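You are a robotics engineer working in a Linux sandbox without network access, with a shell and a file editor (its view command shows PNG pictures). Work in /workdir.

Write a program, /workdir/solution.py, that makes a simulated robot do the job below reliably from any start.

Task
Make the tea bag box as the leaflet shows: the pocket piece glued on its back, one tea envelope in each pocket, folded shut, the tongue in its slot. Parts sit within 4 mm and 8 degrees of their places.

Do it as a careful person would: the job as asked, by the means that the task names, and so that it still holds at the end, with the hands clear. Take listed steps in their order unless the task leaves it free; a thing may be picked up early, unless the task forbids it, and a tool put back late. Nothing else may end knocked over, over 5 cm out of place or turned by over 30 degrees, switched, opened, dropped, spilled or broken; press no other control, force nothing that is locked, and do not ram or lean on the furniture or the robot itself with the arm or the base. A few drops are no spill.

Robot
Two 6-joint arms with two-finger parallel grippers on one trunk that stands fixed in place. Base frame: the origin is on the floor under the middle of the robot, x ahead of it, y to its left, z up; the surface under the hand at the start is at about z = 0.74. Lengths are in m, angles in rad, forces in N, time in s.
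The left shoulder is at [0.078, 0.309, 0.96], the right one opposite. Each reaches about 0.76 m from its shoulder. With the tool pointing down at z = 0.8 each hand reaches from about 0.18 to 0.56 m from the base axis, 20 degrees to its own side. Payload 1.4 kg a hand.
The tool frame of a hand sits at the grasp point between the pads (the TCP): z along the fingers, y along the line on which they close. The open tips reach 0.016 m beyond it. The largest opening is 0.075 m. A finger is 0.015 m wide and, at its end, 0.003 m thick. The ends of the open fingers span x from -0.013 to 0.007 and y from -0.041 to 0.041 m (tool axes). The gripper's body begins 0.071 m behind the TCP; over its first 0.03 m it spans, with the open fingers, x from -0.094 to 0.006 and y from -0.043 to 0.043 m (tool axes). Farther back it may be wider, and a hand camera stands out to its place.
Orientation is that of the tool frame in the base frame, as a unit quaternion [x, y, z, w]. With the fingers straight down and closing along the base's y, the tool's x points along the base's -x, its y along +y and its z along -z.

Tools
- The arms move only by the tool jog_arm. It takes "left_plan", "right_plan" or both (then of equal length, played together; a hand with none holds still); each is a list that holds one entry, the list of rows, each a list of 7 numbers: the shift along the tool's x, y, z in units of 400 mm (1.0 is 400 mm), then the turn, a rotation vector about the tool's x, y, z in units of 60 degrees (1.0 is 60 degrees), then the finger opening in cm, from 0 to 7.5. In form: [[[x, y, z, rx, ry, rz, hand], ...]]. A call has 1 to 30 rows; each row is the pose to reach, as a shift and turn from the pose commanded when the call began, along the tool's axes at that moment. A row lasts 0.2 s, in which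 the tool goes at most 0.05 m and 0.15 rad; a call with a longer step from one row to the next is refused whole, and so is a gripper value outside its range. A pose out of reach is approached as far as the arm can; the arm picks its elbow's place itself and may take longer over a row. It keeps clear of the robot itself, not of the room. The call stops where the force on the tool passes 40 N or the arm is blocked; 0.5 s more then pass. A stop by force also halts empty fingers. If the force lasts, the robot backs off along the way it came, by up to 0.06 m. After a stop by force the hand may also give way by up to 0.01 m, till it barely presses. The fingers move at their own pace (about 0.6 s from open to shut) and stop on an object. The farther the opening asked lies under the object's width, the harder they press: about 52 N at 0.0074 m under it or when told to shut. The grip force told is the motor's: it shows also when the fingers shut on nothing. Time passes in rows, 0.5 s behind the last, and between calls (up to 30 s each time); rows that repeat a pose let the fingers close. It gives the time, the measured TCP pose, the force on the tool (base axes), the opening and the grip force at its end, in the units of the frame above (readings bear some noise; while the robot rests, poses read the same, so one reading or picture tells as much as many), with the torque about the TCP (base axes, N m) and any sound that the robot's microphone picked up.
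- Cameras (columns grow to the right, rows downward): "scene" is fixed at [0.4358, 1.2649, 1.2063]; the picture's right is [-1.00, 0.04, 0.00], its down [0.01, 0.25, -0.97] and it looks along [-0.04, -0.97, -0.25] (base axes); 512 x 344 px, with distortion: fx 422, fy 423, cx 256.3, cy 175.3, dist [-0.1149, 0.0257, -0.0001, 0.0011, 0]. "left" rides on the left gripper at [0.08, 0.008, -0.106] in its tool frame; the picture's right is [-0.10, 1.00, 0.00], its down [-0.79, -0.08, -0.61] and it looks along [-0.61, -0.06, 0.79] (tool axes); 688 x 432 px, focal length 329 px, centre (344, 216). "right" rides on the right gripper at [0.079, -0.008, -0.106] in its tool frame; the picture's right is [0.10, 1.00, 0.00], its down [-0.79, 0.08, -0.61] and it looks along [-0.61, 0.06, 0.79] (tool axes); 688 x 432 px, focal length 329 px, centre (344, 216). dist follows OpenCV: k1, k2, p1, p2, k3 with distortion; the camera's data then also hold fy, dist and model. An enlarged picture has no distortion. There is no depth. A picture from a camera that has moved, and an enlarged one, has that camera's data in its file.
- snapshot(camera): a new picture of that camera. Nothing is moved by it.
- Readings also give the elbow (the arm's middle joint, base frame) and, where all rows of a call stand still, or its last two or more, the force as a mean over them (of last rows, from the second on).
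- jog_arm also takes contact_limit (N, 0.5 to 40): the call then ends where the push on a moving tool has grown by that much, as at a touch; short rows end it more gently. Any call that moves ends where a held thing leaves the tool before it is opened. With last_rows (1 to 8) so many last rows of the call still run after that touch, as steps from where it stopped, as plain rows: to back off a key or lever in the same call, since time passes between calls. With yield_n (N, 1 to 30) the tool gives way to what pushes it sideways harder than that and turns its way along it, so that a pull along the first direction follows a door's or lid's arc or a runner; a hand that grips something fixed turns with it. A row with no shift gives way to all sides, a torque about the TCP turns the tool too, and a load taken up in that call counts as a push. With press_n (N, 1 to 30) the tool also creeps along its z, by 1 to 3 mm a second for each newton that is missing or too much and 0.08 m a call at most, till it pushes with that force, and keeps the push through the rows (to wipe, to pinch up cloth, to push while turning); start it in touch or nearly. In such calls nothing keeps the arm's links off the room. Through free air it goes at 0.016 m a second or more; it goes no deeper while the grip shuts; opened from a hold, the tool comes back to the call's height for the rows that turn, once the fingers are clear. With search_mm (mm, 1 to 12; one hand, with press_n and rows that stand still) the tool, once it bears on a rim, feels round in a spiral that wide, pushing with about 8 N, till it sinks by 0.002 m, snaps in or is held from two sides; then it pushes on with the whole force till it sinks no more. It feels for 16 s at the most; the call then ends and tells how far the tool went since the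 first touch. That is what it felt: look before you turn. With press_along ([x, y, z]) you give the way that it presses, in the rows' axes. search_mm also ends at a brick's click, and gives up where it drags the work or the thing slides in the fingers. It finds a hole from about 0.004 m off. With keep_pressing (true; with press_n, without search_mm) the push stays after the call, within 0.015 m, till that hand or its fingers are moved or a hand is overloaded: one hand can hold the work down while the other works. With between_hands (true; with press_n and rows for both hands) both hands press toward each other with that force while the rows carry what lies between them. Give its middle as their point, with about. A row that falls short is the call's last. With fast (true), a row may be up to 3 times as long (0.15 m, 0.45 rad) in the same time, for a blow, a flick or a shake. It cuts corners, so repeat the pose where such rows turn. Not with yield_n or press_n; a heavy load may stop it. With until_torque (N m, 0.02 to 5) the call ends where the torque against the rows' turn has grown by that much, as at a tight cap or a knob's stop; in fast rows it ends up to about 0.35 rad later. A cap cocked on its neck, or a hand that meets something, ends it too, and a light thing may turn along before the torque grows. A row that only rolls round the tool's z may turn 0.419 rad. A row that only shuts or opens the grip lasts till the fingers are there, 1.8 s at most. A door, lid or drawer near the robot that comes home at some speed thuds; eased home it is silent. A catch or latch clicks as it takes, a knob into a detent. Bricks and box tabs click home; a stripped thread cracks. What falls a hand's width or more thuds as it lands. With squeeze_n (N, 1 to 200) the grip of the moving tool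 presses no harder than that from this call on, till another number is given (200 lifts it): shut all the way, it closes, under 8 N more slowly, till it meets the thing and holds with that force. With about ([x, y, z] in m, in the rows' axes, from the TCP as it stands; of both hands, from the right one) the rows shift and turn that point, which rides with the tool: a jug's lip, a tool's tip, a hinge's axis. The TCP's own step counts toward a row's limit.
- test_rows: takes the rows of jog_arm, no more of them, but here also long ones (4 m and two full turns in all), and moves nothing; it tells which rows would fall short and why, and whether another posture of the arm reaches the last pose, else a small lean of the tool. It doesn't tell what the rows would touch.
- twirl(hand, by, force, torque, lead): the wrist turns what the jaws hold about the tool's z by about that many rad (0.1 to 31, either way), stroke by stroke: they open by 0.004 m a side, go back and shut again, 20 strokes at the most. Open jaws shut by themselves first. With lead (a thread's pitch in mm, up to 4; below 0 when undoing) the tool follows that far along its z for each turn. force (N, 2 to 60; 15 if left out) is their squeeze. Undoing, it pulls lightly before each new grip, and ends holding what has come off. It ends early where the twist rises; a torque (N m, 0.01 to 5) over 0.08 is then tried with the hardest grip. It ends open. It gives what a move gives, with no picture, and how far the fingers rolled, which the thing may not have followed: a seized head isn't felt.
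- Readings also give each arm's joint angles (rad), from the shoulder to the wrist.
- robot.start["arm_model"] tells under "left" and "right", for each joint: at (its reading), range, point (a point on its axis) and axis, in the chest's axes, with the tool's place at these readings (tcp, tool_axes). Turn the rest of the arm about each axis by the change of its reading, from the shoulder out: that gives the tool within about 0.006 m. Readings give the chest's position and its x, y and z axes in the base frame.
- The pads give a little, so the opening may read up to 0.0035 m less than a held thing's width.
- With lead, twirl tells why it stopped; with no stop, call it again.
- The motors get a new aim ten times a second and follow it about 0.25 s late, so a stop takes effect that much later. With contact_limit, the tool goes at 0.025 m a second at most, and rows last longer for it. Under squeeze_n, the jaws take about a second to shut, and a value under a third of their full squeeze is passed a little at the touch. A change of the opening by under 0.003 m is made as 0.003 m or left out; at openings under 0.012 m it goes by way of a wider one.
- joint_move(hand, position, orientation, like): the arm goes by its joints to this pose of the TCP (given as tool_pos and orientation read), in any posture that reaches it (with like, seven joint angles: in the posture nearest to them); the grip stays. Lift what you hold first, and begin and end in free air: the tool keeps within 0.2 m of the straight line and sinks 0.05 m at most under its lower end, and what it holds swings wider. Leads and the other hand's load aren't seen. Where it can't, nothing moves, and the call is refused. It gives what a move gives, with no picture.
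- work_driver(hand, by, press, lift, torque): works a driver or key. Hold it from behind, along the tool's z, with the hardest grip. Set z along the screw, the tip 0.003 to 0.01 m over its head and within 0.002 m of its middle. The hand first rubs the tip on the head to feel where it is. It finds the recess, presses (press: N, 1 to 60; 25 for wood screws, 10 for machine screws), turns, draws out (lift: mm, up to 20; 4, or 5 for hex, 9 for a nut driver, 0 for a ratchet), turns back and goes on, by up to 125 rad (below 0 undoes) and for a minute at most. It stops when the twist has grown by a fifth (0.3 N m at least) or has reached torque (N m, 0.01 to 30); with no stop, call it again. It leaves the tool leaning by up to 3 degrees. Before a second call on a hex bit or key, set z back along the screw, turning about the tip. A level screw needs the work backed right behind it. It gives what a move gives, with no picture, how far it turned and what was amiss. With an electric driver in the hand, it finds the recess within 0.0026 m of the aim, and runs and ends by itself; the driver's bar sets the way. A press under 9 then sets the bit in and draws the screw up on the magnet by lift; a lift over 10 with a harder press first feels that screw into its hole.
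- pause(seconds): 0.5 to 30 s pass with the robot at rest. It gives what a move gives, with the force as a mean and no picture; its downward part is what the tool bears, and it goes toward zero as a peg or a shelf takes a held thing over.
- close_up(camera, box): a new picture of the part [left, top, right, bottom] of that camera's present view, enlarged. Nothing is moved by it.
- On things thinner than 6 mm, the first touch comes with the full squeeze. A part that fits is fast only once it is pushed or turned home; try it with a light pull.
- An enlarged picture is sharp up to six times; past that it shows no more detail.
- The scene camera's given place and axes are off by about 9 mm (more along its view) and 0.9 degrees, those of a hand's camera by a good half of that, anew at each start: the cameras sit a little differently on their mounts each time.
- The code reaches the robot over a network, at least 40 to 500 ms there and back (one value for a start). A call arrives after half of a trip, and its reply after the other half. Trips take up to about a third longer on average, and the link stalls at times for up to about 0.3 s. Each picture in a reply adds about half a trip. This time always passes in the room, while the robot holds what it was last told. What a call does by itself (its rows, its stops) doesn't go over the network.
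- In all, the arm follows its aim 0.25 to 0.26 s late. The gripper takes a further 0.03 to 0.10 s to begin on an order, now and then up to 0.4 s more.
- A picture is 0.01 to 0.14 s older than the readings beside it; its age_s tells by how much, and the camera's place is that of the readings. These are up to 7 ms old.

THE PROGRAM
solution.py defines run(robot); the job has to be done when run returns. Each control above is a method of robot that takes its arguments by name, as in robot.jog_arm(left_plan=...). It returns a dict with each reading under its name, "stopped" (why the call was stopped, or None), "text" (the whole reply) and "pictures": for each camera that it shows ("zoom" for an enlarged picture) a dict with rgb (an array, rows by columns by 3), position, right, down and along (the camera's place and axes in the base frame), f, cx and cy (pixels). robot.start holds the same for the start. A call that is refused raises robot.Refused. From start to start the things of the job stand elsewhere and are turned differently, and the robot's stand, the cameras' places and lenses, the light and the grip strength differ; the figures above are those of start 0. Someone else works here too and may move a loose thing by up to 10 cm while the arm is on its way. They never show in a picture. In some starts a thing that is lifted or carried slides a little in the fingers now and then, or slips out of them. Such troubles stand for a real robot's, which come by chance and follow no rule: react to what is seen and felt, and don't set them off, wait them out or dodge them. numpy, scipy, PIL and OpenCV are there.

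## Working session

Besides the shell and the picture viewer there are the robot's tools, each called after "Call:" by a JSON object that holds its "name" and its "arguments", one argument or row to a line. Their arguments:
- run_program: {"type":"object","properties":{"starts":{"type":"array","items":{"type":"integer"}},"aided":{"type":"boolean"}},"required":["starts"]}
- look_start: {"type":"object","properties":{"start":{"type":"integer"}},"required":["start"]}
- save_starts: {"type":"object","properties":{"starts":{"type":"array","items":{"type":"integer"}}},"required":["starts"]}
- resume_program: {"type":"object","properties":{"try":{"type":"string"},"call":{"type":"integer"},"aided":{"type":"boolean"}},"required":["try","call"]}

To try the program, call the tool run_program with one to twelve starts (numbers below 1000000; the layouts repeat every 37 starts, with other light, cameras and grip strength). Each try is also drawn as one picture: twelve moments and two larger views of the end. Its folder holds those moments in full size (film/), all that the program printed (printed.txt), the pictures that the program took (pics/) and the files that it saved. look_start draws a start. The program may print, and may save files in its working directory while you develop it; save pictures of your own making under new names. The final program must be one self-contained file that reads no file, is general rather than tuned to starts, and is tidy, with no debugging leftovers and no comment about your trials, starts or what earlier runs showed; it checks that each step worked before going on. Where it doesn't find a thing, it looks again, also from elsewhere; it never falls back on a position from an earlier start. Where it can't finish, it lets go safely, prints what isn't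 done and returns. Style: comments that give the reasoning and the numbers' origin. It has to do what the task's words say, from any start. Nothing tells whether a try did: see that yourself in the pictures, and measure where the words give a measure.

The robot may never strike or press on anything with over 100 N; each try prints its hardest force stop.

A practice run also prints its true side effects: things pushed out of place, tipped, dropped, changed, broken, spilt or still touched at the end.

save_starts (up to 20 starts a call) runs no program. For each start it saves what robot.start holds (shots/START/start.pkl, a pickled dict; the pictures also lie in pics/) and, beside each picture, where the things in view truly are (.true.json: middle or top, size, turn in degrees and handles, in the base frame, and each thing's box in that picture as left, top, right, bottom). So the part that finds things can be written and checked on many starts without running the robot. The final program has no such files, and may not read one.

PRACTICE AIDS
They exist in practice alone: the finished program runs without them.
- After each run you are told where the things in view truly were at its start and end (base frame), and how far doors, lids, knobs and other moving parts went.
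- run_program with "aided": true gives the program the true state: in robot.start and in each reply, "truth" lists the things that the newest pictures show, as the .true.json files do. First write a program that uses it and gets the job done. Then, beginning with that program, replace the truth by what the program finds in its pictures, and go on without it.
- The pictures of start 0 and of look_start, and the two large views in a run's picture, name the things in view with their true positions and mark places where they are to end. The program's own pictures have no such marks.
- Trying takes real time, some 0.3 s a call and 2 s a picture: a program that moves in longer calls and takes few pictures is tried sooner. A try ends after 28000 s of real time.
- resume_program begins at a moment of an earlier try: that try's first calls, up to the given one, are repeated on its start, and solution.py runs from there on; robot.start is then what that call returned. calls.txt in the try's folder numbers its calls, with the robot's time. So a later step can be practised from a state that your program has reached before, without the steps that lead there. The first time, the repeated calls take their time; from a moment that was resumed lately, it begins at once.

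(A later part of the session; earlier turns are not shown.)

```bash
cd /workdir && sed 's/box=\[[^]]*\][^ ]* //' runs/098_start15/out.txt | cut -c1-190; ls runs/098_start15/pics | grep png; cat mont.py
```

```text
#941 t1076   slot [0.92 0.99] [-0.83 -0.62 0.09] 0.5347
#952 t1086   front at [-12.51 -1.54 0.05] [-1.6 1.6 5.2]
#957 t1092   creases 0.9349 ([362.6  85.2 740.3] mm, [  0.4   0.2 -93. ] deg) [92.31 87.87 13.12 1.39 90. ] bottom=93.5 front=87.2 tongue=91.6 flap=1.3 top=13.7
#970 t1104 [18.12 2.39] 21.5 tongue=91.6 flap=1.3 bottom=93.5 front=87.2 top=16.3 [ 2.1 1. -0.9]
#972 t1105 [24.06 3.69] 21.5 tongue=91.6 flap=2.1 bottom=93.5 front=87.2 top=22.9 [ 1.3 0.8 -1.6]
#974 t1106 [30. 5.] 21.5 tongue=91.6 flap=3.9 bottom=93.5 front=87.2 top=28.8 [ 1.7 0.6 -1.6]
#976 t1107 [38.57 5.14] 21.5 tongue=91.6 flap=5.8 bottom=93.5 front=87.2 top=36.8 [ 2.2 1.2 -2. ]
#978 t1108 [47.14 5.29] 21.5 tongue=91.6 flap=6.2 bottom=93.5 front=87.2 top=45.1 [ 0.1 0.9 -1.3]
#980 t1110 [55.71 5.43] 21.5 tongue=91.6 flap=6.3 bottom=93.5 front=87.2 top=54.6 [-1.3 -0.1 -0.3]
#982 t1111 [64.29 5.57] 21.5 tongue=91.6 flap=7.2 bottom=93.5 front=87.2 top=63.3 [ 1.2 0.5 -1.8]
#984 t1112 [72.86 5.71] 21.5 tongue=91.6 flap=25.4 bottom=93.5 front=87.2 top=65.2 [ 2.5 1.1 -1.6]
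#986 t1113 [81.43 5.86] 21.5 tongue=91.6 flap=51.5 bottom=93.5 front=87.2 top=63.3 [ 2. 1.1 -1.1]
#988 t1114 [90. 6.] 21.5 tongue=91.6 flap=66.1 bottom=93.5 front=87.2 top=63.3 [ 3.4 0.6 -0.6]
#990 t1115 [93. 15.] 21.5 bottom=93.5 front=87.2 tongue=91.6 flap=30.7 top=31.8 [ 1.9 1.1 -0.4]
#992 t1116 [92.8 24. ] 21.5 bottom=93.5 front=87.2 tongue=91.6 flap=30.7 top=31.8 [-0.6 -0.2 -0.8]
#994 t1117 [92.6 33. ] 21.5 bottom=93.5 front=87.2 tongue=91.6 flap=30.7 top=31.8 [ 0.2 0.2 -1.2]
#996 t1118 [92.4 42. ] 21.5 bottom=93.5 front=87.2 tongue=91.6 flap=30.7 top=31.8 [-1.2 0.2 -0.5]
#998 t1119 [92.2 51. ] 21.5 bottom=93.5 front=87.2 tongue=91.6 flap=30.7 top=31.8 [ 0.5 1.1 -1.2]
#1000 t1120 [92. 60.] 21.5 bottom=93.5 front=87.2 tongue=91.6 top=31.8 flap=30.7 [-1.2 0.1 0.8]
#1000 t1120 end cpu 1.8958
1015_left.png
1028_left.png
1030_left.png
1032_left.png
1034_left.png
1036_left.png
1038_left.png
1040_left.png
1042_left.png
1044_left.png
1046_left.png
1048_left.png
1050_left.png
1052_left.png
1054_left.png
1056_left.png
1058_left.png
993_zoom.png
999_left.png
import sys,glob
from PIL import Image, ImageDraw
# usage: mont.py cols width rot files...  -> /tmp/m.png ; rot applies to hand-camera pictures (688 wide)
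cols,w,rot=int(sys.argv[1]),int(sys.argv[2]),int(sys.argv[3])
ims=[(f,Image.open(f).convert('RGB')) for f in sys.argv[4:]]
ims=[(f,(i.rotate(rot,expand=True) if i.width!=512 and 'film' not in f else i).resize((w,int(i.height*w/i.width)),Image.LANCZOS)) for f,i in ims]
h=max(i.height for f,i in ims)
M=Image.new('RGB',(w*cols,h*((len(ims)+cols-1)//cols)))
for k,(f,i) in enumerate(ims):
    ImageDraw.Draw(i).text((3,3),f.split('/')[-1][:-4],fill=(255,255,0))
    M.paste(i,((k%cols)*w,(k//cols)*h))
M.save('/tmp/m.png')
```

```bash
cd /workdir && cat src/h_glue.py
```

```text
# ------------------------------------------------------------------------------------------------
# Steps 1 and 2 of the leaflet: the pocket piece is glued on the back panel.
# ------------------------------------------------------------------------------------------------
# Across the pleats from above, with the camera at either end.
TOP_GRIPS = [Pose(vec(12, 0, 22), pointing(yaw, pitch)) for pitch in (0, 15, -15, 28) for yaw in (0, 180)]
# The same for placing the piece: leaning so, the camera sees the blank's far end between the fingers.
PLACING_GRIPS = [Pose(vec(11, 0, 23), pointing(yaw, pitch)) for pitch in (12, 19) for yaw in (0, 180)]
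# Glue goes on in rows of dots (9 mm wide), well inside the piece's plate: v of two rows and of spare ones, and u of the dots.
ROWS, DOTS = (-18, 18, 0, -28, 28, -9, 9), range(-25, 26, 10)
OPEN_TIME = 280     # s; the glue dries in about 300 (measured), without changing its look


def upright_grip(pitch):
    """Across the standing piece's pleats. Its plate is wider than the open hand, so the fingers'
    slanting edge (47 degrees off their line) has to pass it, by 6 mm."""
    u = max(0.7 * pitch - 29.5, -19.5)
    return grip_at(HEEL, vec(u, 0, max(11, 6 + (u + 44.5) * np.tan(np.radians(47 - pitch)))), 180, pitch - 90)


class Gluer(Hands):
    def __init__(self, robot):
        super().__init__(robot)
        self.rows = list(ROWS)      # those that are still bare
        self.dabbed = {}            # the others, with the time at which each was made

    def placing_grips(self, blank, least=0.1):
        """The grips with which the left hand can set the piece on the blank, if that has this pose, and still can
        if the piece turns by 7 degrees between the pads."""
        eases = [(self.room.ease(self.left, [(blank @ g @ hinged(TIP, a)).shifted(Z * h) for a in (-7, 7) for h in (0.005, 0.03)]
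                                 + [blank @ g @ back(0.04)], ("box", "table"), 0.075), g) for g in PLACING_GRIPS]
        return [g for ease, g in eases if ease > 0.3] or [g for ease, g in eases if ease > least]

    def fetch_blank(self):
        """If the blank is out of the left hand's easy reach, the shut fingertips drag it nearer. They press on its
        middle (u = 25) unless there is glue, and go 12 mm farther, since the arm gives by that much."""
        footprint = dotted(BLANK.points)

        def tips(pose, u, arm):
            point = pose @ vec(u, 0, 0)
            return grip_at(HEEL, point, heading(point - arm.chain.base), 20)

        for attempt in range(5):
            blank, bare = self.where["box"], len(self.rows) == len(ROWS)
            if self.placing_grips(blank, 0.3 if bare and attempt < 4 else 0.1):
                return
            shifts = sorted((vec(x, y, 0) for x in range(-160, 161, 20) for y in range(-160, 161, 20) if x or y), key=np.linalg.norm)
            options = [(d + 0.012 * unit(d), u, arm) for d in shifts
                       if self.clear_of(blank.shifted(d) @ footprint, ("box",)) > 0.005 and self.placing_grips(blank.shifted(d - 0.01 * unit(d)), 0.3)
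                       for u in (25, 65, -66, 115)[not bare:] for arm in self.arms.values()]
            shift, u, arm = first_good(options, lambda o: self.room.ease(o[2], [
                tips(blank.shifted(d), *o[1:]).shifted(Z * h) for d in (0, o[0]) for h in (0, 0.05)], ("box", "table"), 0.0), "fetch the blank")
            self.park(self.room.other(arm))
            arm.opening = 0
            self.room.travel(arm, tips(blank, u, arm).shifted(Z * 0.05))
            if self.sight(self.look(arm), "box") < 0.01:
                arm.creep(tips(blank, u, arm).shifted(Z * 0.004), step=0.015)
                arm.press(5, 0.012)
                for share in np.linspace(0, 1, int(np.linalg.norm(shift) / 0.01) + 2)[1:]:
                    arm.go(tips(blank.shifted(shift * share), u, arm).shifted(Z * (arm.goal @ HEEL - blank.p)[2]))
                    arm.press(5, 0.004)
                self.put("box", blank.shifted((arm.pose @ HEEL - blank @ vec(u, 0, 0)) * (1, 1, 0)))
                arm.go(arm.goal.shifted(Z * 0.05))
                self.sight(self.close_look(arm, "box"), "box")
            self.park(arm)
        raise Trouble("the blank cannot be brought within reach")

    def lay_piece(self):
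        """The piece stands on its end: it is laid on its back, so that it can be taken from above."""
        self.fetch_blank()
        self.lay_ready("piece", (0.32, 0.2), self.left, self.placing_grips(self.where["box"]),
                       [upright_grip(pitch) for pitch in (45, 40, 35, 30, 25, 20, 16, 12, 8)], TOP_GRIPS)

    def take_bottle(self):
        self.find_bottle()
        arm, bottle = self.left, self.where["bottle"]
        ahead = heading(bottle.p - arm.chain.base) - bottle.yaw
        grip = self.approach(arm, "bottle", [Pose(vec(0, 0, 82), pointing(ahead + yaw, pitch))
                                             for yaw in (0, -20, 20, -40) for pitch in (30, 38, 22, 45)], 0.04)
        arm.creep(self.where["bottle"] @ grip, step=0.015)
        arm.settle(0.001)
        # The bottle is round: its frame is turned so that -x faces the camera.
        self.where["bottle"] = Pose(self.where["bottle"].p, about(Z, heading(arm.pose.R[:, 1]) - 90))
        self.put("hole", self.where["bottle"])
        self.close_on(arm, "bottle")
        taken = arm.pose
        arm.creep(arm.goal.shifted(Z * 0.05), step=0.012)
        self.look_past("bottle", "hole")
        # The way back is the way out, so that the errors of the arm and of the camera cancel.
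        self.bottle_home, self.hole_seen = taken @ self.held["bottle"][1], self.where["hole"].p

    def white(self, view, points):
        """The share of these points of the blank at which glue shows."""
        return sample(cv2.dilate(view.mask("white"), np.ones((3, 3), np.uint8)), view.pixels(self.where["box"] @ np.array(points)), 0).mean()

    def wet_rows(self, ahead=90):
        """The rows that will still be wet so many seconds from now; placing the piece takes about 90."""
        return [v for v, time in self.dabbed.items() if self.left.time + ahead - time < OPEN_TIME]

    def check_rows(self):
        """Strike out the rows in which less than 4 dots show."""
        view = self.close_look(self.left, "box")
        self.sight(view, "box")
        for v in self.wet_rows():
            dots = np.array([self.white(view, [vec(u + a, v + b, 1) for a in (-2, 0, 2) for b in (-2, 0, 2)]) for u in DOTS])
            note("  dots", v, dots)  # DEV
            if np.sum(dots > 0.4) < 4:
                del self.dabbed[v]

    def glue(self):
        """See to it that there are two wet rows, as long as there is room for more, and that the bottle is back."""
        def wanted():
            return len(self.wet_rows()) < 2 and self.rows

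        while wanted() or "bottle" in self.held:
            if "bottle" not in self.held:
                self.take_bottle()
            while wanted():
                self.dab_row()
            self.return_bottle()
            self.check_rows()
        if not self.wet_rows():
            raise Trouble("there is no wet glue on the blank")

    def dab_row(self):
        """The glue flows where the nozzle is within 4 mm of the card. A nozzle that slides on the card may stick the
        blank to the table, so each dot is dabbed on from above. For the first one the nozzle comes down by
        steps until a drop shows, and for the others it goes just below that height."""
        arm, v = self.left, self.rows[0]

        def tip():
            return self.where["box"].inv() @ (arm.pose @ self.held["bottle"][1]).p

        def nozzle(u, w):
            return self.tool_for("bottle", Pose(self.where["box"] @ vec(u, v, w), about(Z, ahead)))

        ahead = heading(self.where["box"].p - arm.chain.base)
        for _ in range(4):
            self.room.travel(arm, nozzle(DOTS[0], 40))
            if self.look_past("bottle", "box") < 0.01:
                break
        arm.creep(nozzle(DOTS[0], 10), step=0.015)
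        arm.settle(0.001)
        del self.rows[0]
        heights = [10]
        for w in np.arange(7.5, -5, -1.2):
            arm.creep(nozzle(DOTS[0], w))
            view = self.look(arm)
            heights.append(tip()[2] / MM)
            drop = self.white(view, [tip() * (1, 1, 0) + vec(a, b, 0) for a in range(-5, 6) for b in range(-5, 6)])
            note("  drop", w, heights[-1], drop, arm.force)  # DEV
            if drop > 0.3:
                break
        else:
            raise Trouble("no glue flows")
        w = min(heights[-1] - 0.5, np.mean(heights[-2:]) - 1.4)
        for last, u in zip(DOTS, DOTS[1:]):
            arm.go(nozzle(last, w + 10), nozzle(u, w + 10), nozzle(u, w), step=0.006)
            for _ in range(4):
                if tip()[2] / MM < w + 0.3:
                    break
                arm.go(arm.goal.shifted(Z * -0.001))
            note("  dab", w, tip() / MM, arm.force)  # DEV
        arm.go(nozzle(DOTS[-1], 20))
        self.dabbed[v] = arm.time

    def return_bottle(self):
        """The cap has 1.3 mm of play in the hole. Where it bears on the rim, 10 mm higher than at home,
        places round about are tried."""
        arm = self.left

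        def home():
            moved = (self.where["hole"].p - self.hole_seen) * (1, 1, 0)
            raised = max(0, self.hole_seen[2] - self.bottle_home.p[2])      # it may have slid as it was lifted
            return self.bottle_home.shifted(moved * (np.linalg.norm(moved) > 0.004) + Z * raised)

        for _ in range(5):
            self.room.travel(arm, self.tool_for("bottle", home().shifted(Z * 0.045)))
            arm.settle()
            if self.look_past("bottle", "hole") < 0.003:
                break
        for offset in [np.zeros(3)] + [about(Z, a) @ vec(r, 0, 0) for r in (2, 4) for a in (0, 180, 90, 270, 45, 225, 135, 315)]:
            arm.creep(self.tool_for("bottle", home().shifted(offset + Z * 0.013)), step=0.008)
            arm.settle()
            arm.press(2, 0.02)
            short = (arm.pose @ self.held["bottle"][1]).p - home().p
            note("  home", offset / MM, short / MM, arm.force)  # DEV
            if short[2] < 0.0045:
                break
            arm.go(arm.goal.shifted(Z * 0.008), step=0.008)
            self.check_held("bottle")
        else:
            raise Trouble("the bottle does not go into its holder")
        self.put("hole", None)
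        self.let_go("bottle", self.stance("bottle", arm.pose @ self.held["bottle"][1])[1])
        self.sight(self.look(arm), "bottle")

    def hover(self, name, other, place, stages):
        """Bring a held thing down over its place, place(), by stages (height, tolerance). At each it is
        moved until a picture shows it that near."""
        arm, points = self.arms[self.held[name][0]], self.whole(name)
        self.room.travel(arm, self.tool_for(name, place().shifted(Z * stages[0][0])))
        for height, within in stages:
            for k in range(6):
                arm.creep(self.tool_for(name, place().shifted(Z * height)), step=0.015)
                arm.settle(within / 3)
                self.look_past(name, other)
                miss = arm.pose @ self.held[name][1] @ points - place().shifted(Z * height) @ points
                note("  hover", height, np.linalg.norm(miss[:, :2], axis=1).mean() / MM, miss.mean(0) / MM)  # DEV
                if np.linalg.norm(miss[:, :2], axis=1).mean() < within * (1 + k / 4):
                    break
            else:
                raise Trouble(f"the {name} cannot be brought to its place")

    def gauge_piece(self):
        """Measure the held piece closely, by the end of its plate that shows against the bare table."""
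        arm, view = self.left, self.look(self.left)
        self.check_held("piece", view)
        held, camera = self.held["piece"][1], arm.mount()
        end = 44.5 * np.sign((held.inv() @ camera.p)[0])
        zoom = self.enlarge(view, held @ np.array([vec(end, -39, 0), vec(end, 39, 0), vec(end / 3, 0, 0)]), camera)
        x, shares = fit([(v, shape, "card", lambda x, shape=shape: (held.nudged(x) @ shape.points, camera))
                         for v, shape in ((view, PIECE), (zoom, PLATE))], [0.002] * 3 + [0.02] * 3, ROUGH[1:])
        note("  gauge", shares, x[:3] / MM, np.degrees(x[3:]))  # DEV
        if shares.min() < 0.3:
            raise Trouble("the piece is not to be made out in the hand")
        self.held["piece"] = (arm.hand, held.nudged(x))

    def gauge_blank(self, view):
        """The same for the blank under the piece. Its creases do not show, so its far end is measured."""
        box = self.where["box"]
        far = (TONGUE_END, -95) if (box.inv() @ view.camera.p)[0] > 0 else (140, FRONT_END)
        zoom = self.enlarge(view, box @ np.array([vec(u, v, 0) for u in far for v in (-40, 40)]))
        views = [self.past(v, "piece") for v in (view, zoom)]
        box = locate(views[:1], BLANK, "card", box, UNMOVED)[0]
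        box, share = locate(views, BLANK, "card", box, [0.003] * 3 + [0.015] * 3, ROUGH[1:])
        note("  blank", share, box.minus(self.where["box"])[:3] @ box.R / MM)  # DEV
        if share < 0.6:
            raise Trouble("the blank is not to be made out")
        self.put("box", box)

    def post_watch(self):
        """Set the right hand's camera to look across the blank, as nearly square to it as the arms allow."""
        arm, box = self.right, self.where["box"]
        beside = np.concatenate([self.left.bulk()] + [balls for h in (0, 0.04) for balls in self.left.balls(
            self.left.joints_for(self.tool_for("piece", box.shifted(Z * h))))]) + vec(0, 0, 0, 35)
        poses = [facing(box @ vec(15, 0, 15), pointing(box.yaw + side + skew, pitch, roll), distance)
                 for skew in (0, 12, -12, 24, -24, 36, -36, 48, -48, 60, -60) for side in (90, -90)
                 for pitch in (33, 24, 42) for distance in (0.3, 0.35, 0.4) for roll in (0, 25, -25)]
        self.room.travel(arm, first_good(poses, lambda p: self.room.ease(arm, [p], beside=beside) / 1.5, "watch the piece"))

    def gauge_across(self, piece):
        """The piece's pose on the blank, put right by the right hand's camera, which has both in one picture. It
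        shows the very ways in which the piece can slide between the pads: along the blank, up, and tilting."""
        def placed(x):
            return piece.nudged(np.array((x[0], 0, x[1], 0, x[2], 0)))

        def fitted(view, spread, x=None):
            view, camera = view.without(BLANK, box @ BLANK.points), view.camera
            return fit([(view, PIECE, "card", lambda x: (box @ placed(x) @ PIECE.points, camera))], spread, ROUGH, x=x)

        view, box = self.look(self.right), self.where["box"]
        box = locate([view.without(PIECE, box @ piece @ PIECE.points)], FACE, "face", box, [0.005] * 3 + [0.02] * 3)[0]
        x = fitted(view, (0.005, 0.005, 0.1))[0]
        points = box @ placed(x) @ PIECE.points
        ends = [self.enlarge(view, box @ FACE.points[part]) for part in (FACE.points[:, 0] < -0.1, FACE.points[:, 0] > 0.16)]
        close = self.enlarge(view, points)
        box, flat = locate([v.without(PIECE, points) for v in (view, close, *ends)], FACE, "face", box, [0.003] * 3 + [0.02] * 3, ROUGH[2:])
        x, shares = fitted(close, (0.005, 0.005, 0.1), x)
        note("  across", flat, shares, piece.p / MM, x[:2] / MM, np.degrees(x[2]), "cam", box.inv() @ view.camera.p / MM)  # DEV
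        if flat < 0.6 or shares[0] < 0.4:
            raise Trouble("the piece is not to be made out from the side")
        return placed(x)

    def gauge_both(self):
        """The left hand's camera tells how the blank lies crosswise, and the right one's all the rest."""
        arm = self.left
        if not arm.gripping:
            raise Trouble("the piece has slipped out")
        self.gauge_blank(self.look(arm))
        tool = self.where["box"].inv() @ arm.pose
        self.held["piece"] = (arm.hand, tool.inv() @ self.gauge_across(tool @ self.held["piece"][1]))

    def line_up(self):
        """The plate is only 3 mm shorter than the back panel, and if it lies 1 mm off along the blank, its edge
        keeps a wing from folding. The arm cannot be set that closely, so it comes down again and again
        until it happens to stop right."""
        arm, corners = self.left, PLATE.points[:4]

        def miss():
            return (self.where["box"].inv() @ arm.pose @ self.held["piece"][1] @ corners - corners) / MM

        for k in range(30):
            arm.alight(self.tool_for("piece", self.where["box"].shifted(Z * 0.007)))
            within = 0.25 + 0.015 * k
            if k % 5 == 4 or np.abs(miss()[:, 0]).max() < within + 0.2:
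                self.gauge_both()
                note("  line up", k, miss()[:, 0], miss().mean(0), miss()[:, 2])  # DEV
                if np.all(np.abs(miss() - (0, 0, 6.5)) < (within, 1.5, 2.5)):
                    return
        raise Trouble("the piece cannot be brought to its place")

    def place_piece(self):
        arm = self.left
        if "bottle" in self.held:
            self.glue()
        self.lay_piece()
        self.glue()
        self.take(arm, "piece", self.placing_grips(self.where["box"]))
        aside = first_good([arm.goal.shifted(Z * h) for h in (0.06, 0.04, 0.02)],       # above its own shadow
                           lambda p: self.room.ease(arm, [p]), "raise the piece")
        arm.go(aside, step=0.01)
        self.gauge_piece()
        for _ in range(4):
            self.room.travel(arm, self.tool_for("piece", self.where["box"].shifted(Z * 0.025)))
            if self.sight(self.past(self.look(arm), "piece"), "box") < 0.01:
                break
        self.post_watch()
        self.gauge_both()
        self.line_up()
        if not self.wet_rows(30):
            raise Trouble("the glue has dried")
        # The glue takes hold within seconds of the first touch, however the piece stands then: so the
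        # piece is not pushed into it but let go from these few mm, and falls flat.
        aimed = self.where["box"].inv() @ arm.pose @ self.held["piece"][1]; side = (self.held["piece"][1].inv() @ arm.mount().p)[0]  # DEV
        self.let_go("piece", None, 0.04)
        self.glued = True
        self.put("box", self.stance("box", self.where["box"])[1])
        with contextlib.suppress(Trouble): note("PIECE OFFSET aimed", aimed.p / MM, "camera end", side, "dropped", self.gauge_across(Pose(aimed.p * Y, about(Z, aimed.yaw))))  # DEV
```

```bash
cd /workdir && grep -H 'PIECE OFF' runs/09[4-7]*/out.txt | sed 's/runs.//; s/.out.txt:#[0-9]* t[0-9]*//' | cut -c1-160; for s in 15 14; do sed -n '/DONE spread the glue/,/DONE set the pocket/p' runs/097_start$s/out.txt | grep -v ' ease ' | cut -c1-220 | head -42; done
```

```text
095_start3 PIECE OFFSET aimed [-0.15 -0.88 7.22] camera end 0.1176 dropped ([-0.4 -0.9  0. ] mm, [-0.  -0.1  0.1] deg)
095_start5 PIECE OFFSET aimed [0.31 0.02 7.71] camera end 0.1138 dropped ([ 0.7  0.  -0.6] mm, [-0.  -0.5  0.1] deg)
095_start6 PIECE OFFSET aimed [-0.01 0.35 8.37] camera end 0.1205 dropped ([0.3 0.4 0.1] mm, [-0.  -0.   0.2] deg)
095_start8 PIECE OFFSET aimed [0.14 0.81 7.35] camera end -0.0826 dropped ([0.4 0.8 0.4] mm, [-0.  -0.5  0.1] deg)
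096_start0 PIECE OFFSET aimed [ 0.09 -1.25 7.37] camera end -0.0918 dropped ([ 0.4 -1.3  0.3] mm, [ 0. -0. -0.] deg)
096_start1 PIECE OFFSET aimed [0.26 0.59 7.21] camera end 0.1096 dropped ([-0.6  0.6  0.6] mm, [-0.  -0.1  0.1] deg)
096_start10 PIECE OFFSET aimed [-0.22 0.21 6.28] camera end -0.1031 dropped ([-0.2  0.2  0.1] mm, [ 0.  -0.2 -0. ] deg)
096_start12 PIECE OFFSET aimed [ 0.02 -0.36 6.17] camera end 0.1069 dropped ([-0.  -0.4 -0. ] mm, [ 0.  -0.1 -0.2] deg)
096_start13 PIECE OFFSET aimed [-0.07 0.59 7.69] camera end -0.0876 dropped ([-0.3  0.6  0.2] mm, [0.  0.1 0.3] deg)
096_start2 PIECE OFFSET aimed [-0.28 -0.08 7.39] camera end -0.0894 dropped ([ 0.4 -0.1 -0.1] mm, [-0.  -0.1  0. ] deg)
096_start6 PIECE OFFSET aimed [0.16 0.09 7.1 ] camera end 0.1172 dropped ([ 1.   0.1 -0.1] mm, [0.  0.  0.1] deg)
097_start11 PIECE OFFSET aimed [0.05 0.77 6.97] camera end 0.1077 dropped ([0.  0.8 0.2] mm, [ 0.  -0.1 -0.1] deg)
097_start14 PIECE OFFSET aimed [ 0.03 -0.87 7.72] camera end 0.1168 dropped ([-2.1 -0.9 -0.3] mm, [0.  0.8 0.3] deg)
097_start15 PIECE OFFSET aimed [-0.24 -0.84 6.99] camera end 0.1051 dropped ([-1.5 -0.8 -0.3] mm, [-0.   0.3 -0.1] deg)
097_start16 PIECE OFFSET aimed [0.1 0.05 6.37] camera end -0.1047 dropped ([0.2 0.1 0.3] mm, [-0.   0.3 -0.2] deg)
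097_start17 PIECE OFFSET aimed [ 0.2 -0.54 6.77] camera end -0.0894 dropped ([ 0.1 -0.5  0. ] mm, [0.  0.1 0. ] deg)
097_start19 PIECE OFFSET aimed [ 0.21 -0.24 7.25] camera end -0.0909 dropped ([-0.  -0.2 -0.3] mm, [-0.   0.6 -0. ] deg)
097_start9 PIECE OFFSET aimed [0.09 0.8 7.7 ] camera end 0.1158 dropped ([0.4 0.8 0.2] mm, [-0.   0.1 -0.1] deg)
#276 t354 DONE spread the glue box=[495.  71. 741.]/-112.0/0 piece=[350.  -1. 758.]/117.0/0 envelope=[ 566. -199.  782.]/-92.0/90 envelope=[ 386. -191.  782.]/-92.0/90 envelope=[ 476. -195.  782.]/-92.0/90 glue=[531. 334
#276 t354 == checkpoint s3
#279 t360   sight piece 0.9363 ([360.5   7.3 739.3] mm, [ 0.2 -0.3 27.7] deg) [ 0.14 0.14 -1.31]
#284 t364   sight piece 0.9649 ([360.8   7.1 739. ] mm, [ 0.2 -0.3 27.7] deg) [ 0.35 -0.19 -0.32]
#290 t371   shut on piece 0.0675 10.1 [ 1.7 -1.1 2.1]
#295 t377   held piece 0.9488 ([-6.3 -0.  25.5] mm, [178.8  -0.3 -17.6] deg) [ 0.04 -0.03 0.53] [-0.54 -0.65 -0.4 ]
#296 t377   gauge [0.89 0.76] [-0.28 -0.31 0.57] [ 0.18 -0.26 0.23]
#299 t383   sight box 0.9615 ([505.7  83.2 741.1] mm, [ -0.   -0.2 158.4] deg) [ 0.61 0.57 -0.46]
#303 t388   blank 0.9528 [-0.01 0.13 -0.13]
#308 t390   across 1.0 [0.94] [ 1.3 1.2 25.55] [1.25 1.82] -1.1716 cam [ 4.92 279.44 221.49]
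#317 t400   blank 0.9914 [-0.27 -0.04 -0.12]
#322 t402   across 1.0 [0.91] [ 0.15 -0.27 6.92] [ 1.06 -1.78] -1.6077 cam [ 4.74 279.37 221.2 ]
#322 t402   line up 1 [1.19 1.15 1.24 1.28] [ 1.22 -0.27 5.15] [4.03 6.67 6.26 3.62]
#327 t407   blank 0.9652 [ 0. -0.03 -0.2 ]
#332 t409   across 1.0 [0.95] [-0.33 0.31 7.7 ] [0.02 0. ] -0.0452 cam [ 4.64 279.34 221.09]
#332 t409   line up 2 [-0.32 -0.32 -0.29 -0.29] [-0.31 0.31 7.7 ] [7.66 7.77 7.74 7.64]
#337 t414   blank 0.9826 [-0.03 -0.21 0.05]
#342 t415   across 1.0 [0.95] [0.35 0.42 7.6 ] [ 0.18 -0.11] -0.1116 cam [ 4.58 279.35 220.96]
#342 t415   line up 3 [0.68 0.68 0.37 0.37] [0.52 0.42 7.48] [7.55 7.72 7.42 7.25]
#347 t421   blank 0.9825 [0.19 0.13 0.02]
#352 t422   across 0.9972 [0.62] [-0.25 -0.84 6.98] [0.01 0. ] -0.0338 cam [ 4.52 279.33 220.88]
#352 t422   line up 4 [-0.28 -0.28 -0.21 -0.21] [-0.24 -0.84 6.99] [7.12 6.91 6.85 7.06]
#359 t427   across 1.0 [0.98] [-0. -0.84 0. ] [-1.46 -0.29] 0.2765 cam [ 4.41 279.29 220.8 ]
#359 t427 PIECE OFFSET aimed [-0.24 -0.84 6.99] camera end 0.1051 dropped ([-1.5 -0.8 -0.3] mm, [-0.   0.3 -0.1] deg)
#359 t427   places 1.5
#359 t427   box [('left', 3), ('left', 7)] ([358.   78.7 741.5] mm, [ 0.   0.  86.2] deg)
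#363 t435   sight box 0.9077 ([505.9  81.2 741.5] mm, [  0.4   1.1 158.3] deg) [ 0.03 -1.98 -0.05]
#372 t442   sight box 0.9206 ([506.4  82.1 741. ] mm, [  0.3   1.  158.3] deg) [ 0.58 0.88 -0.47]
#381 t450   sight box 0.9054 ([507.   82.4 741.1] mm, [  0.3   1.  158.3] deg) [0.53 0.28 0.15]
#387 t456   shut on box 0.0675 10.6 [-0.3 -0.5 1. ]
#390 t459   bond 0.4112 0.9667
#395 t465   held box 0.8706 ([-4.8 -0.6 25.2] mm, [178.3   0.4 -24.1] deg) [-0.26 -0.63 0.87] [-0. 0.11 0.29]
#398 t470   tipped box=[347.  62. 767.]/175.0/31 envelope=[ 566. -199.  782.]/-92.0/90 envelope=[ 386. -191.  782.]/-92.0/90 bottom=0.0 top=27.9 flap=2.7 tongue=0.0 front=-0.0 [-2.1 2.7 -0.2]
#404 t479   sight box 0.9146 ([357.5  80.4 741.7] mm, [ 0.8  0.5 86.3] deg) [-0.53 1.66 0.18]
#407 t483   creases 0.947 ([356.2  81.  743.9] mm, [ 1.   0.5 86.3] deg) [-0.98 1.58 9.51 0.32 2.16] box=[345.  71. 741.]/176.0/0 bottom=0.5 front=-0.0 top=11.9 flap=1.3 tongue=0.0
#408 t486 DONE set the pocket piece on the back box=[345.  71. 741.]/176.0/0 piece=[346.  70. 759.]/176.0/0 envelope=[ 566. -199.  782.]/-92.0/90 envelope=[ 386. -191.  782.]/-92.0/90 glue=[531. 334. 814.]/-89.0/0
#300 t392 DONE spread the glue box=[471.  41. 741.]/-138.0/0 piece=[306. 209. 758.]/-36.0/0 envelope=[ 529. -182.  782.]/-87.0/90 envelope=[ 350. -191.  782.]/-87.0/90 envelope=[ 440. -186.  782.]/-87.0/90 glue=[542. 312
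#300 t392 == checkpoint s3
#304 t398   sight piece 0.93 ([312.9 211.7 739. ] mm, [  -0.1    0.2 -126.4] deg) [ 0.51 -1.11 -2.11]
#310 t404   sight piece 0.7477 ([313.2 211.2 738.2] mm, [   0.2    0.2 -126.6] deg) [ 0.28 -0.53 -0.76]
#316 t411   shut on piece 0.0677 9.7 [ 0.9 -1.3 0.6]
#320 t416   held piece 0.7302 ([-6.7 -0.4 26.3] mm, [178.8  -0.9 -18.6] deg) [-0.58 -0.38 1.19] [-0.13 -0.05 -0.13]
#321 t416   gauge [0.72 0.6 ] [ 0.18 -0.23 -0.11] [ 0.36 -0.06 0.26]
#324 t422   sight box 0.958 ([479.1  44.9 741.3] mm, [ -0.3   0.1 131.3] deg) [ 0.12 -1.51 -0.78]
#328 t426   blank 0.9748 [ 0.53 -0.09 -0.22]
#334 t430   across 1.0 [0.93] [-0.14 -1.51 26.28] [1.44 1.99] -0.3435 cam [ 2.87 281.53 216.05]
#341 t439   blank 0.9615 [ 0.51 -2.03 0.07]
#346 t441   across 1.0 [0.91] [-0.44 1.8 6.63] [ 1.93 -1.92] -2.0426 cam [ 2.98 281.57 215.8 ]
#346 t441   line up 1 [1.56 1.5 1.41 1.48] [1.49 1.8 4.71] [3.19 6.63 6.23 2.79]
#352 t448   blank 0.9756 [-0.28 0.06 -0.17]
#357 t449   across 0.9971 [0.7] [ 0.52 -0.87 7.84] [-0.49 -0.11] -0.0309 cam [ 2.95 281.54 215.67]
#357 t449   line up 2 [ 0.25 0.25 -0.19 -0.19] [ 0.03 -0.87 7.72] [7.93 7.78 7.52 7.67]
#364 t454   across 1.0 [0.95] [ 0. -0.87 0. ] [-2.12 -0.33] 0.8084 cam [ 2.92 281.49 215.63]
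#364 t454 PIECE OFFSET aimed [ 0.03 -0.87 7.72] camera end 0.1168 dropped ([-2.1 -0.9 -0.3] mm, [0.  0.8 0.3] deg)
#364 t454   places 1.5
#364 t454   box [('left', 3), ('left', 7)] ([351.7  71.1 741.5] mm, [ 0.   0.  71.4] deg)
#369 t464   sight box 0.8657 ([481.4  46.  741.5] mm, [ -0.    0.7 132.1] deg) [ 1.26 -0.81 0. ]
#373 t468   sight box 0.9022 ([481.1  46.1 740.5] mm, [  0.3   1.1 131.8] deg) [-0.3 0.02 -0.97]
#379 t476   shut on box 0.0679 8.2 [-1.1 1.1 1.2]
#382 t479   bond 0.3478 0.9773
#385 t483   held box 0.9158 ([-6.1 -0.8 23.9] mm, [-178.3   -0.1   23.6] deg) [-2.05 -0.79 0.33] [ 0.36 -0.16 -0.13]
#388 t488   tipped box=[340.  63. 769.]/161.0/31 envelope=[ 529. -182.  782.]/-87.0/90 envelope=[ 350. -191.  782.]/-87.0/90 envelope=[ 440. -186.  782.]/-87.0/90 bottom=0.2 top=25.2 flap=5.4 tongue=-0.0 front=-0.0 [0.3 
#396 t500   sight box 0.8584 ([352.   75.9 739.8] mm, [ 0.6 -0.3 72. ] deg) [ 0.33 4.8 -1.67]
#400 t506   creases 0.9231 ([349.4  74.5 741.4] mm, [ 0.4 -0.3 71.8] deg) [-1.06 1.76 6.88 2.11 -1.04] box=[341.  71. 741.]/162.0/0 bottom=0.5 front=0.4 top=7.0 flap=1.3 tongue=-0.0
#401 t509 DONE set the pocket piece on the back box=[341.  71. 741.]/162.0/0 piece=[341.  69. 759.]/162.0/0 envelope=[ 529. -182.  782.]/-87.0/90 envelope=[ 350. -191.  782.]/-87.0/90 envelope=[ 440. -186.  782.]/-87.0/9
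```

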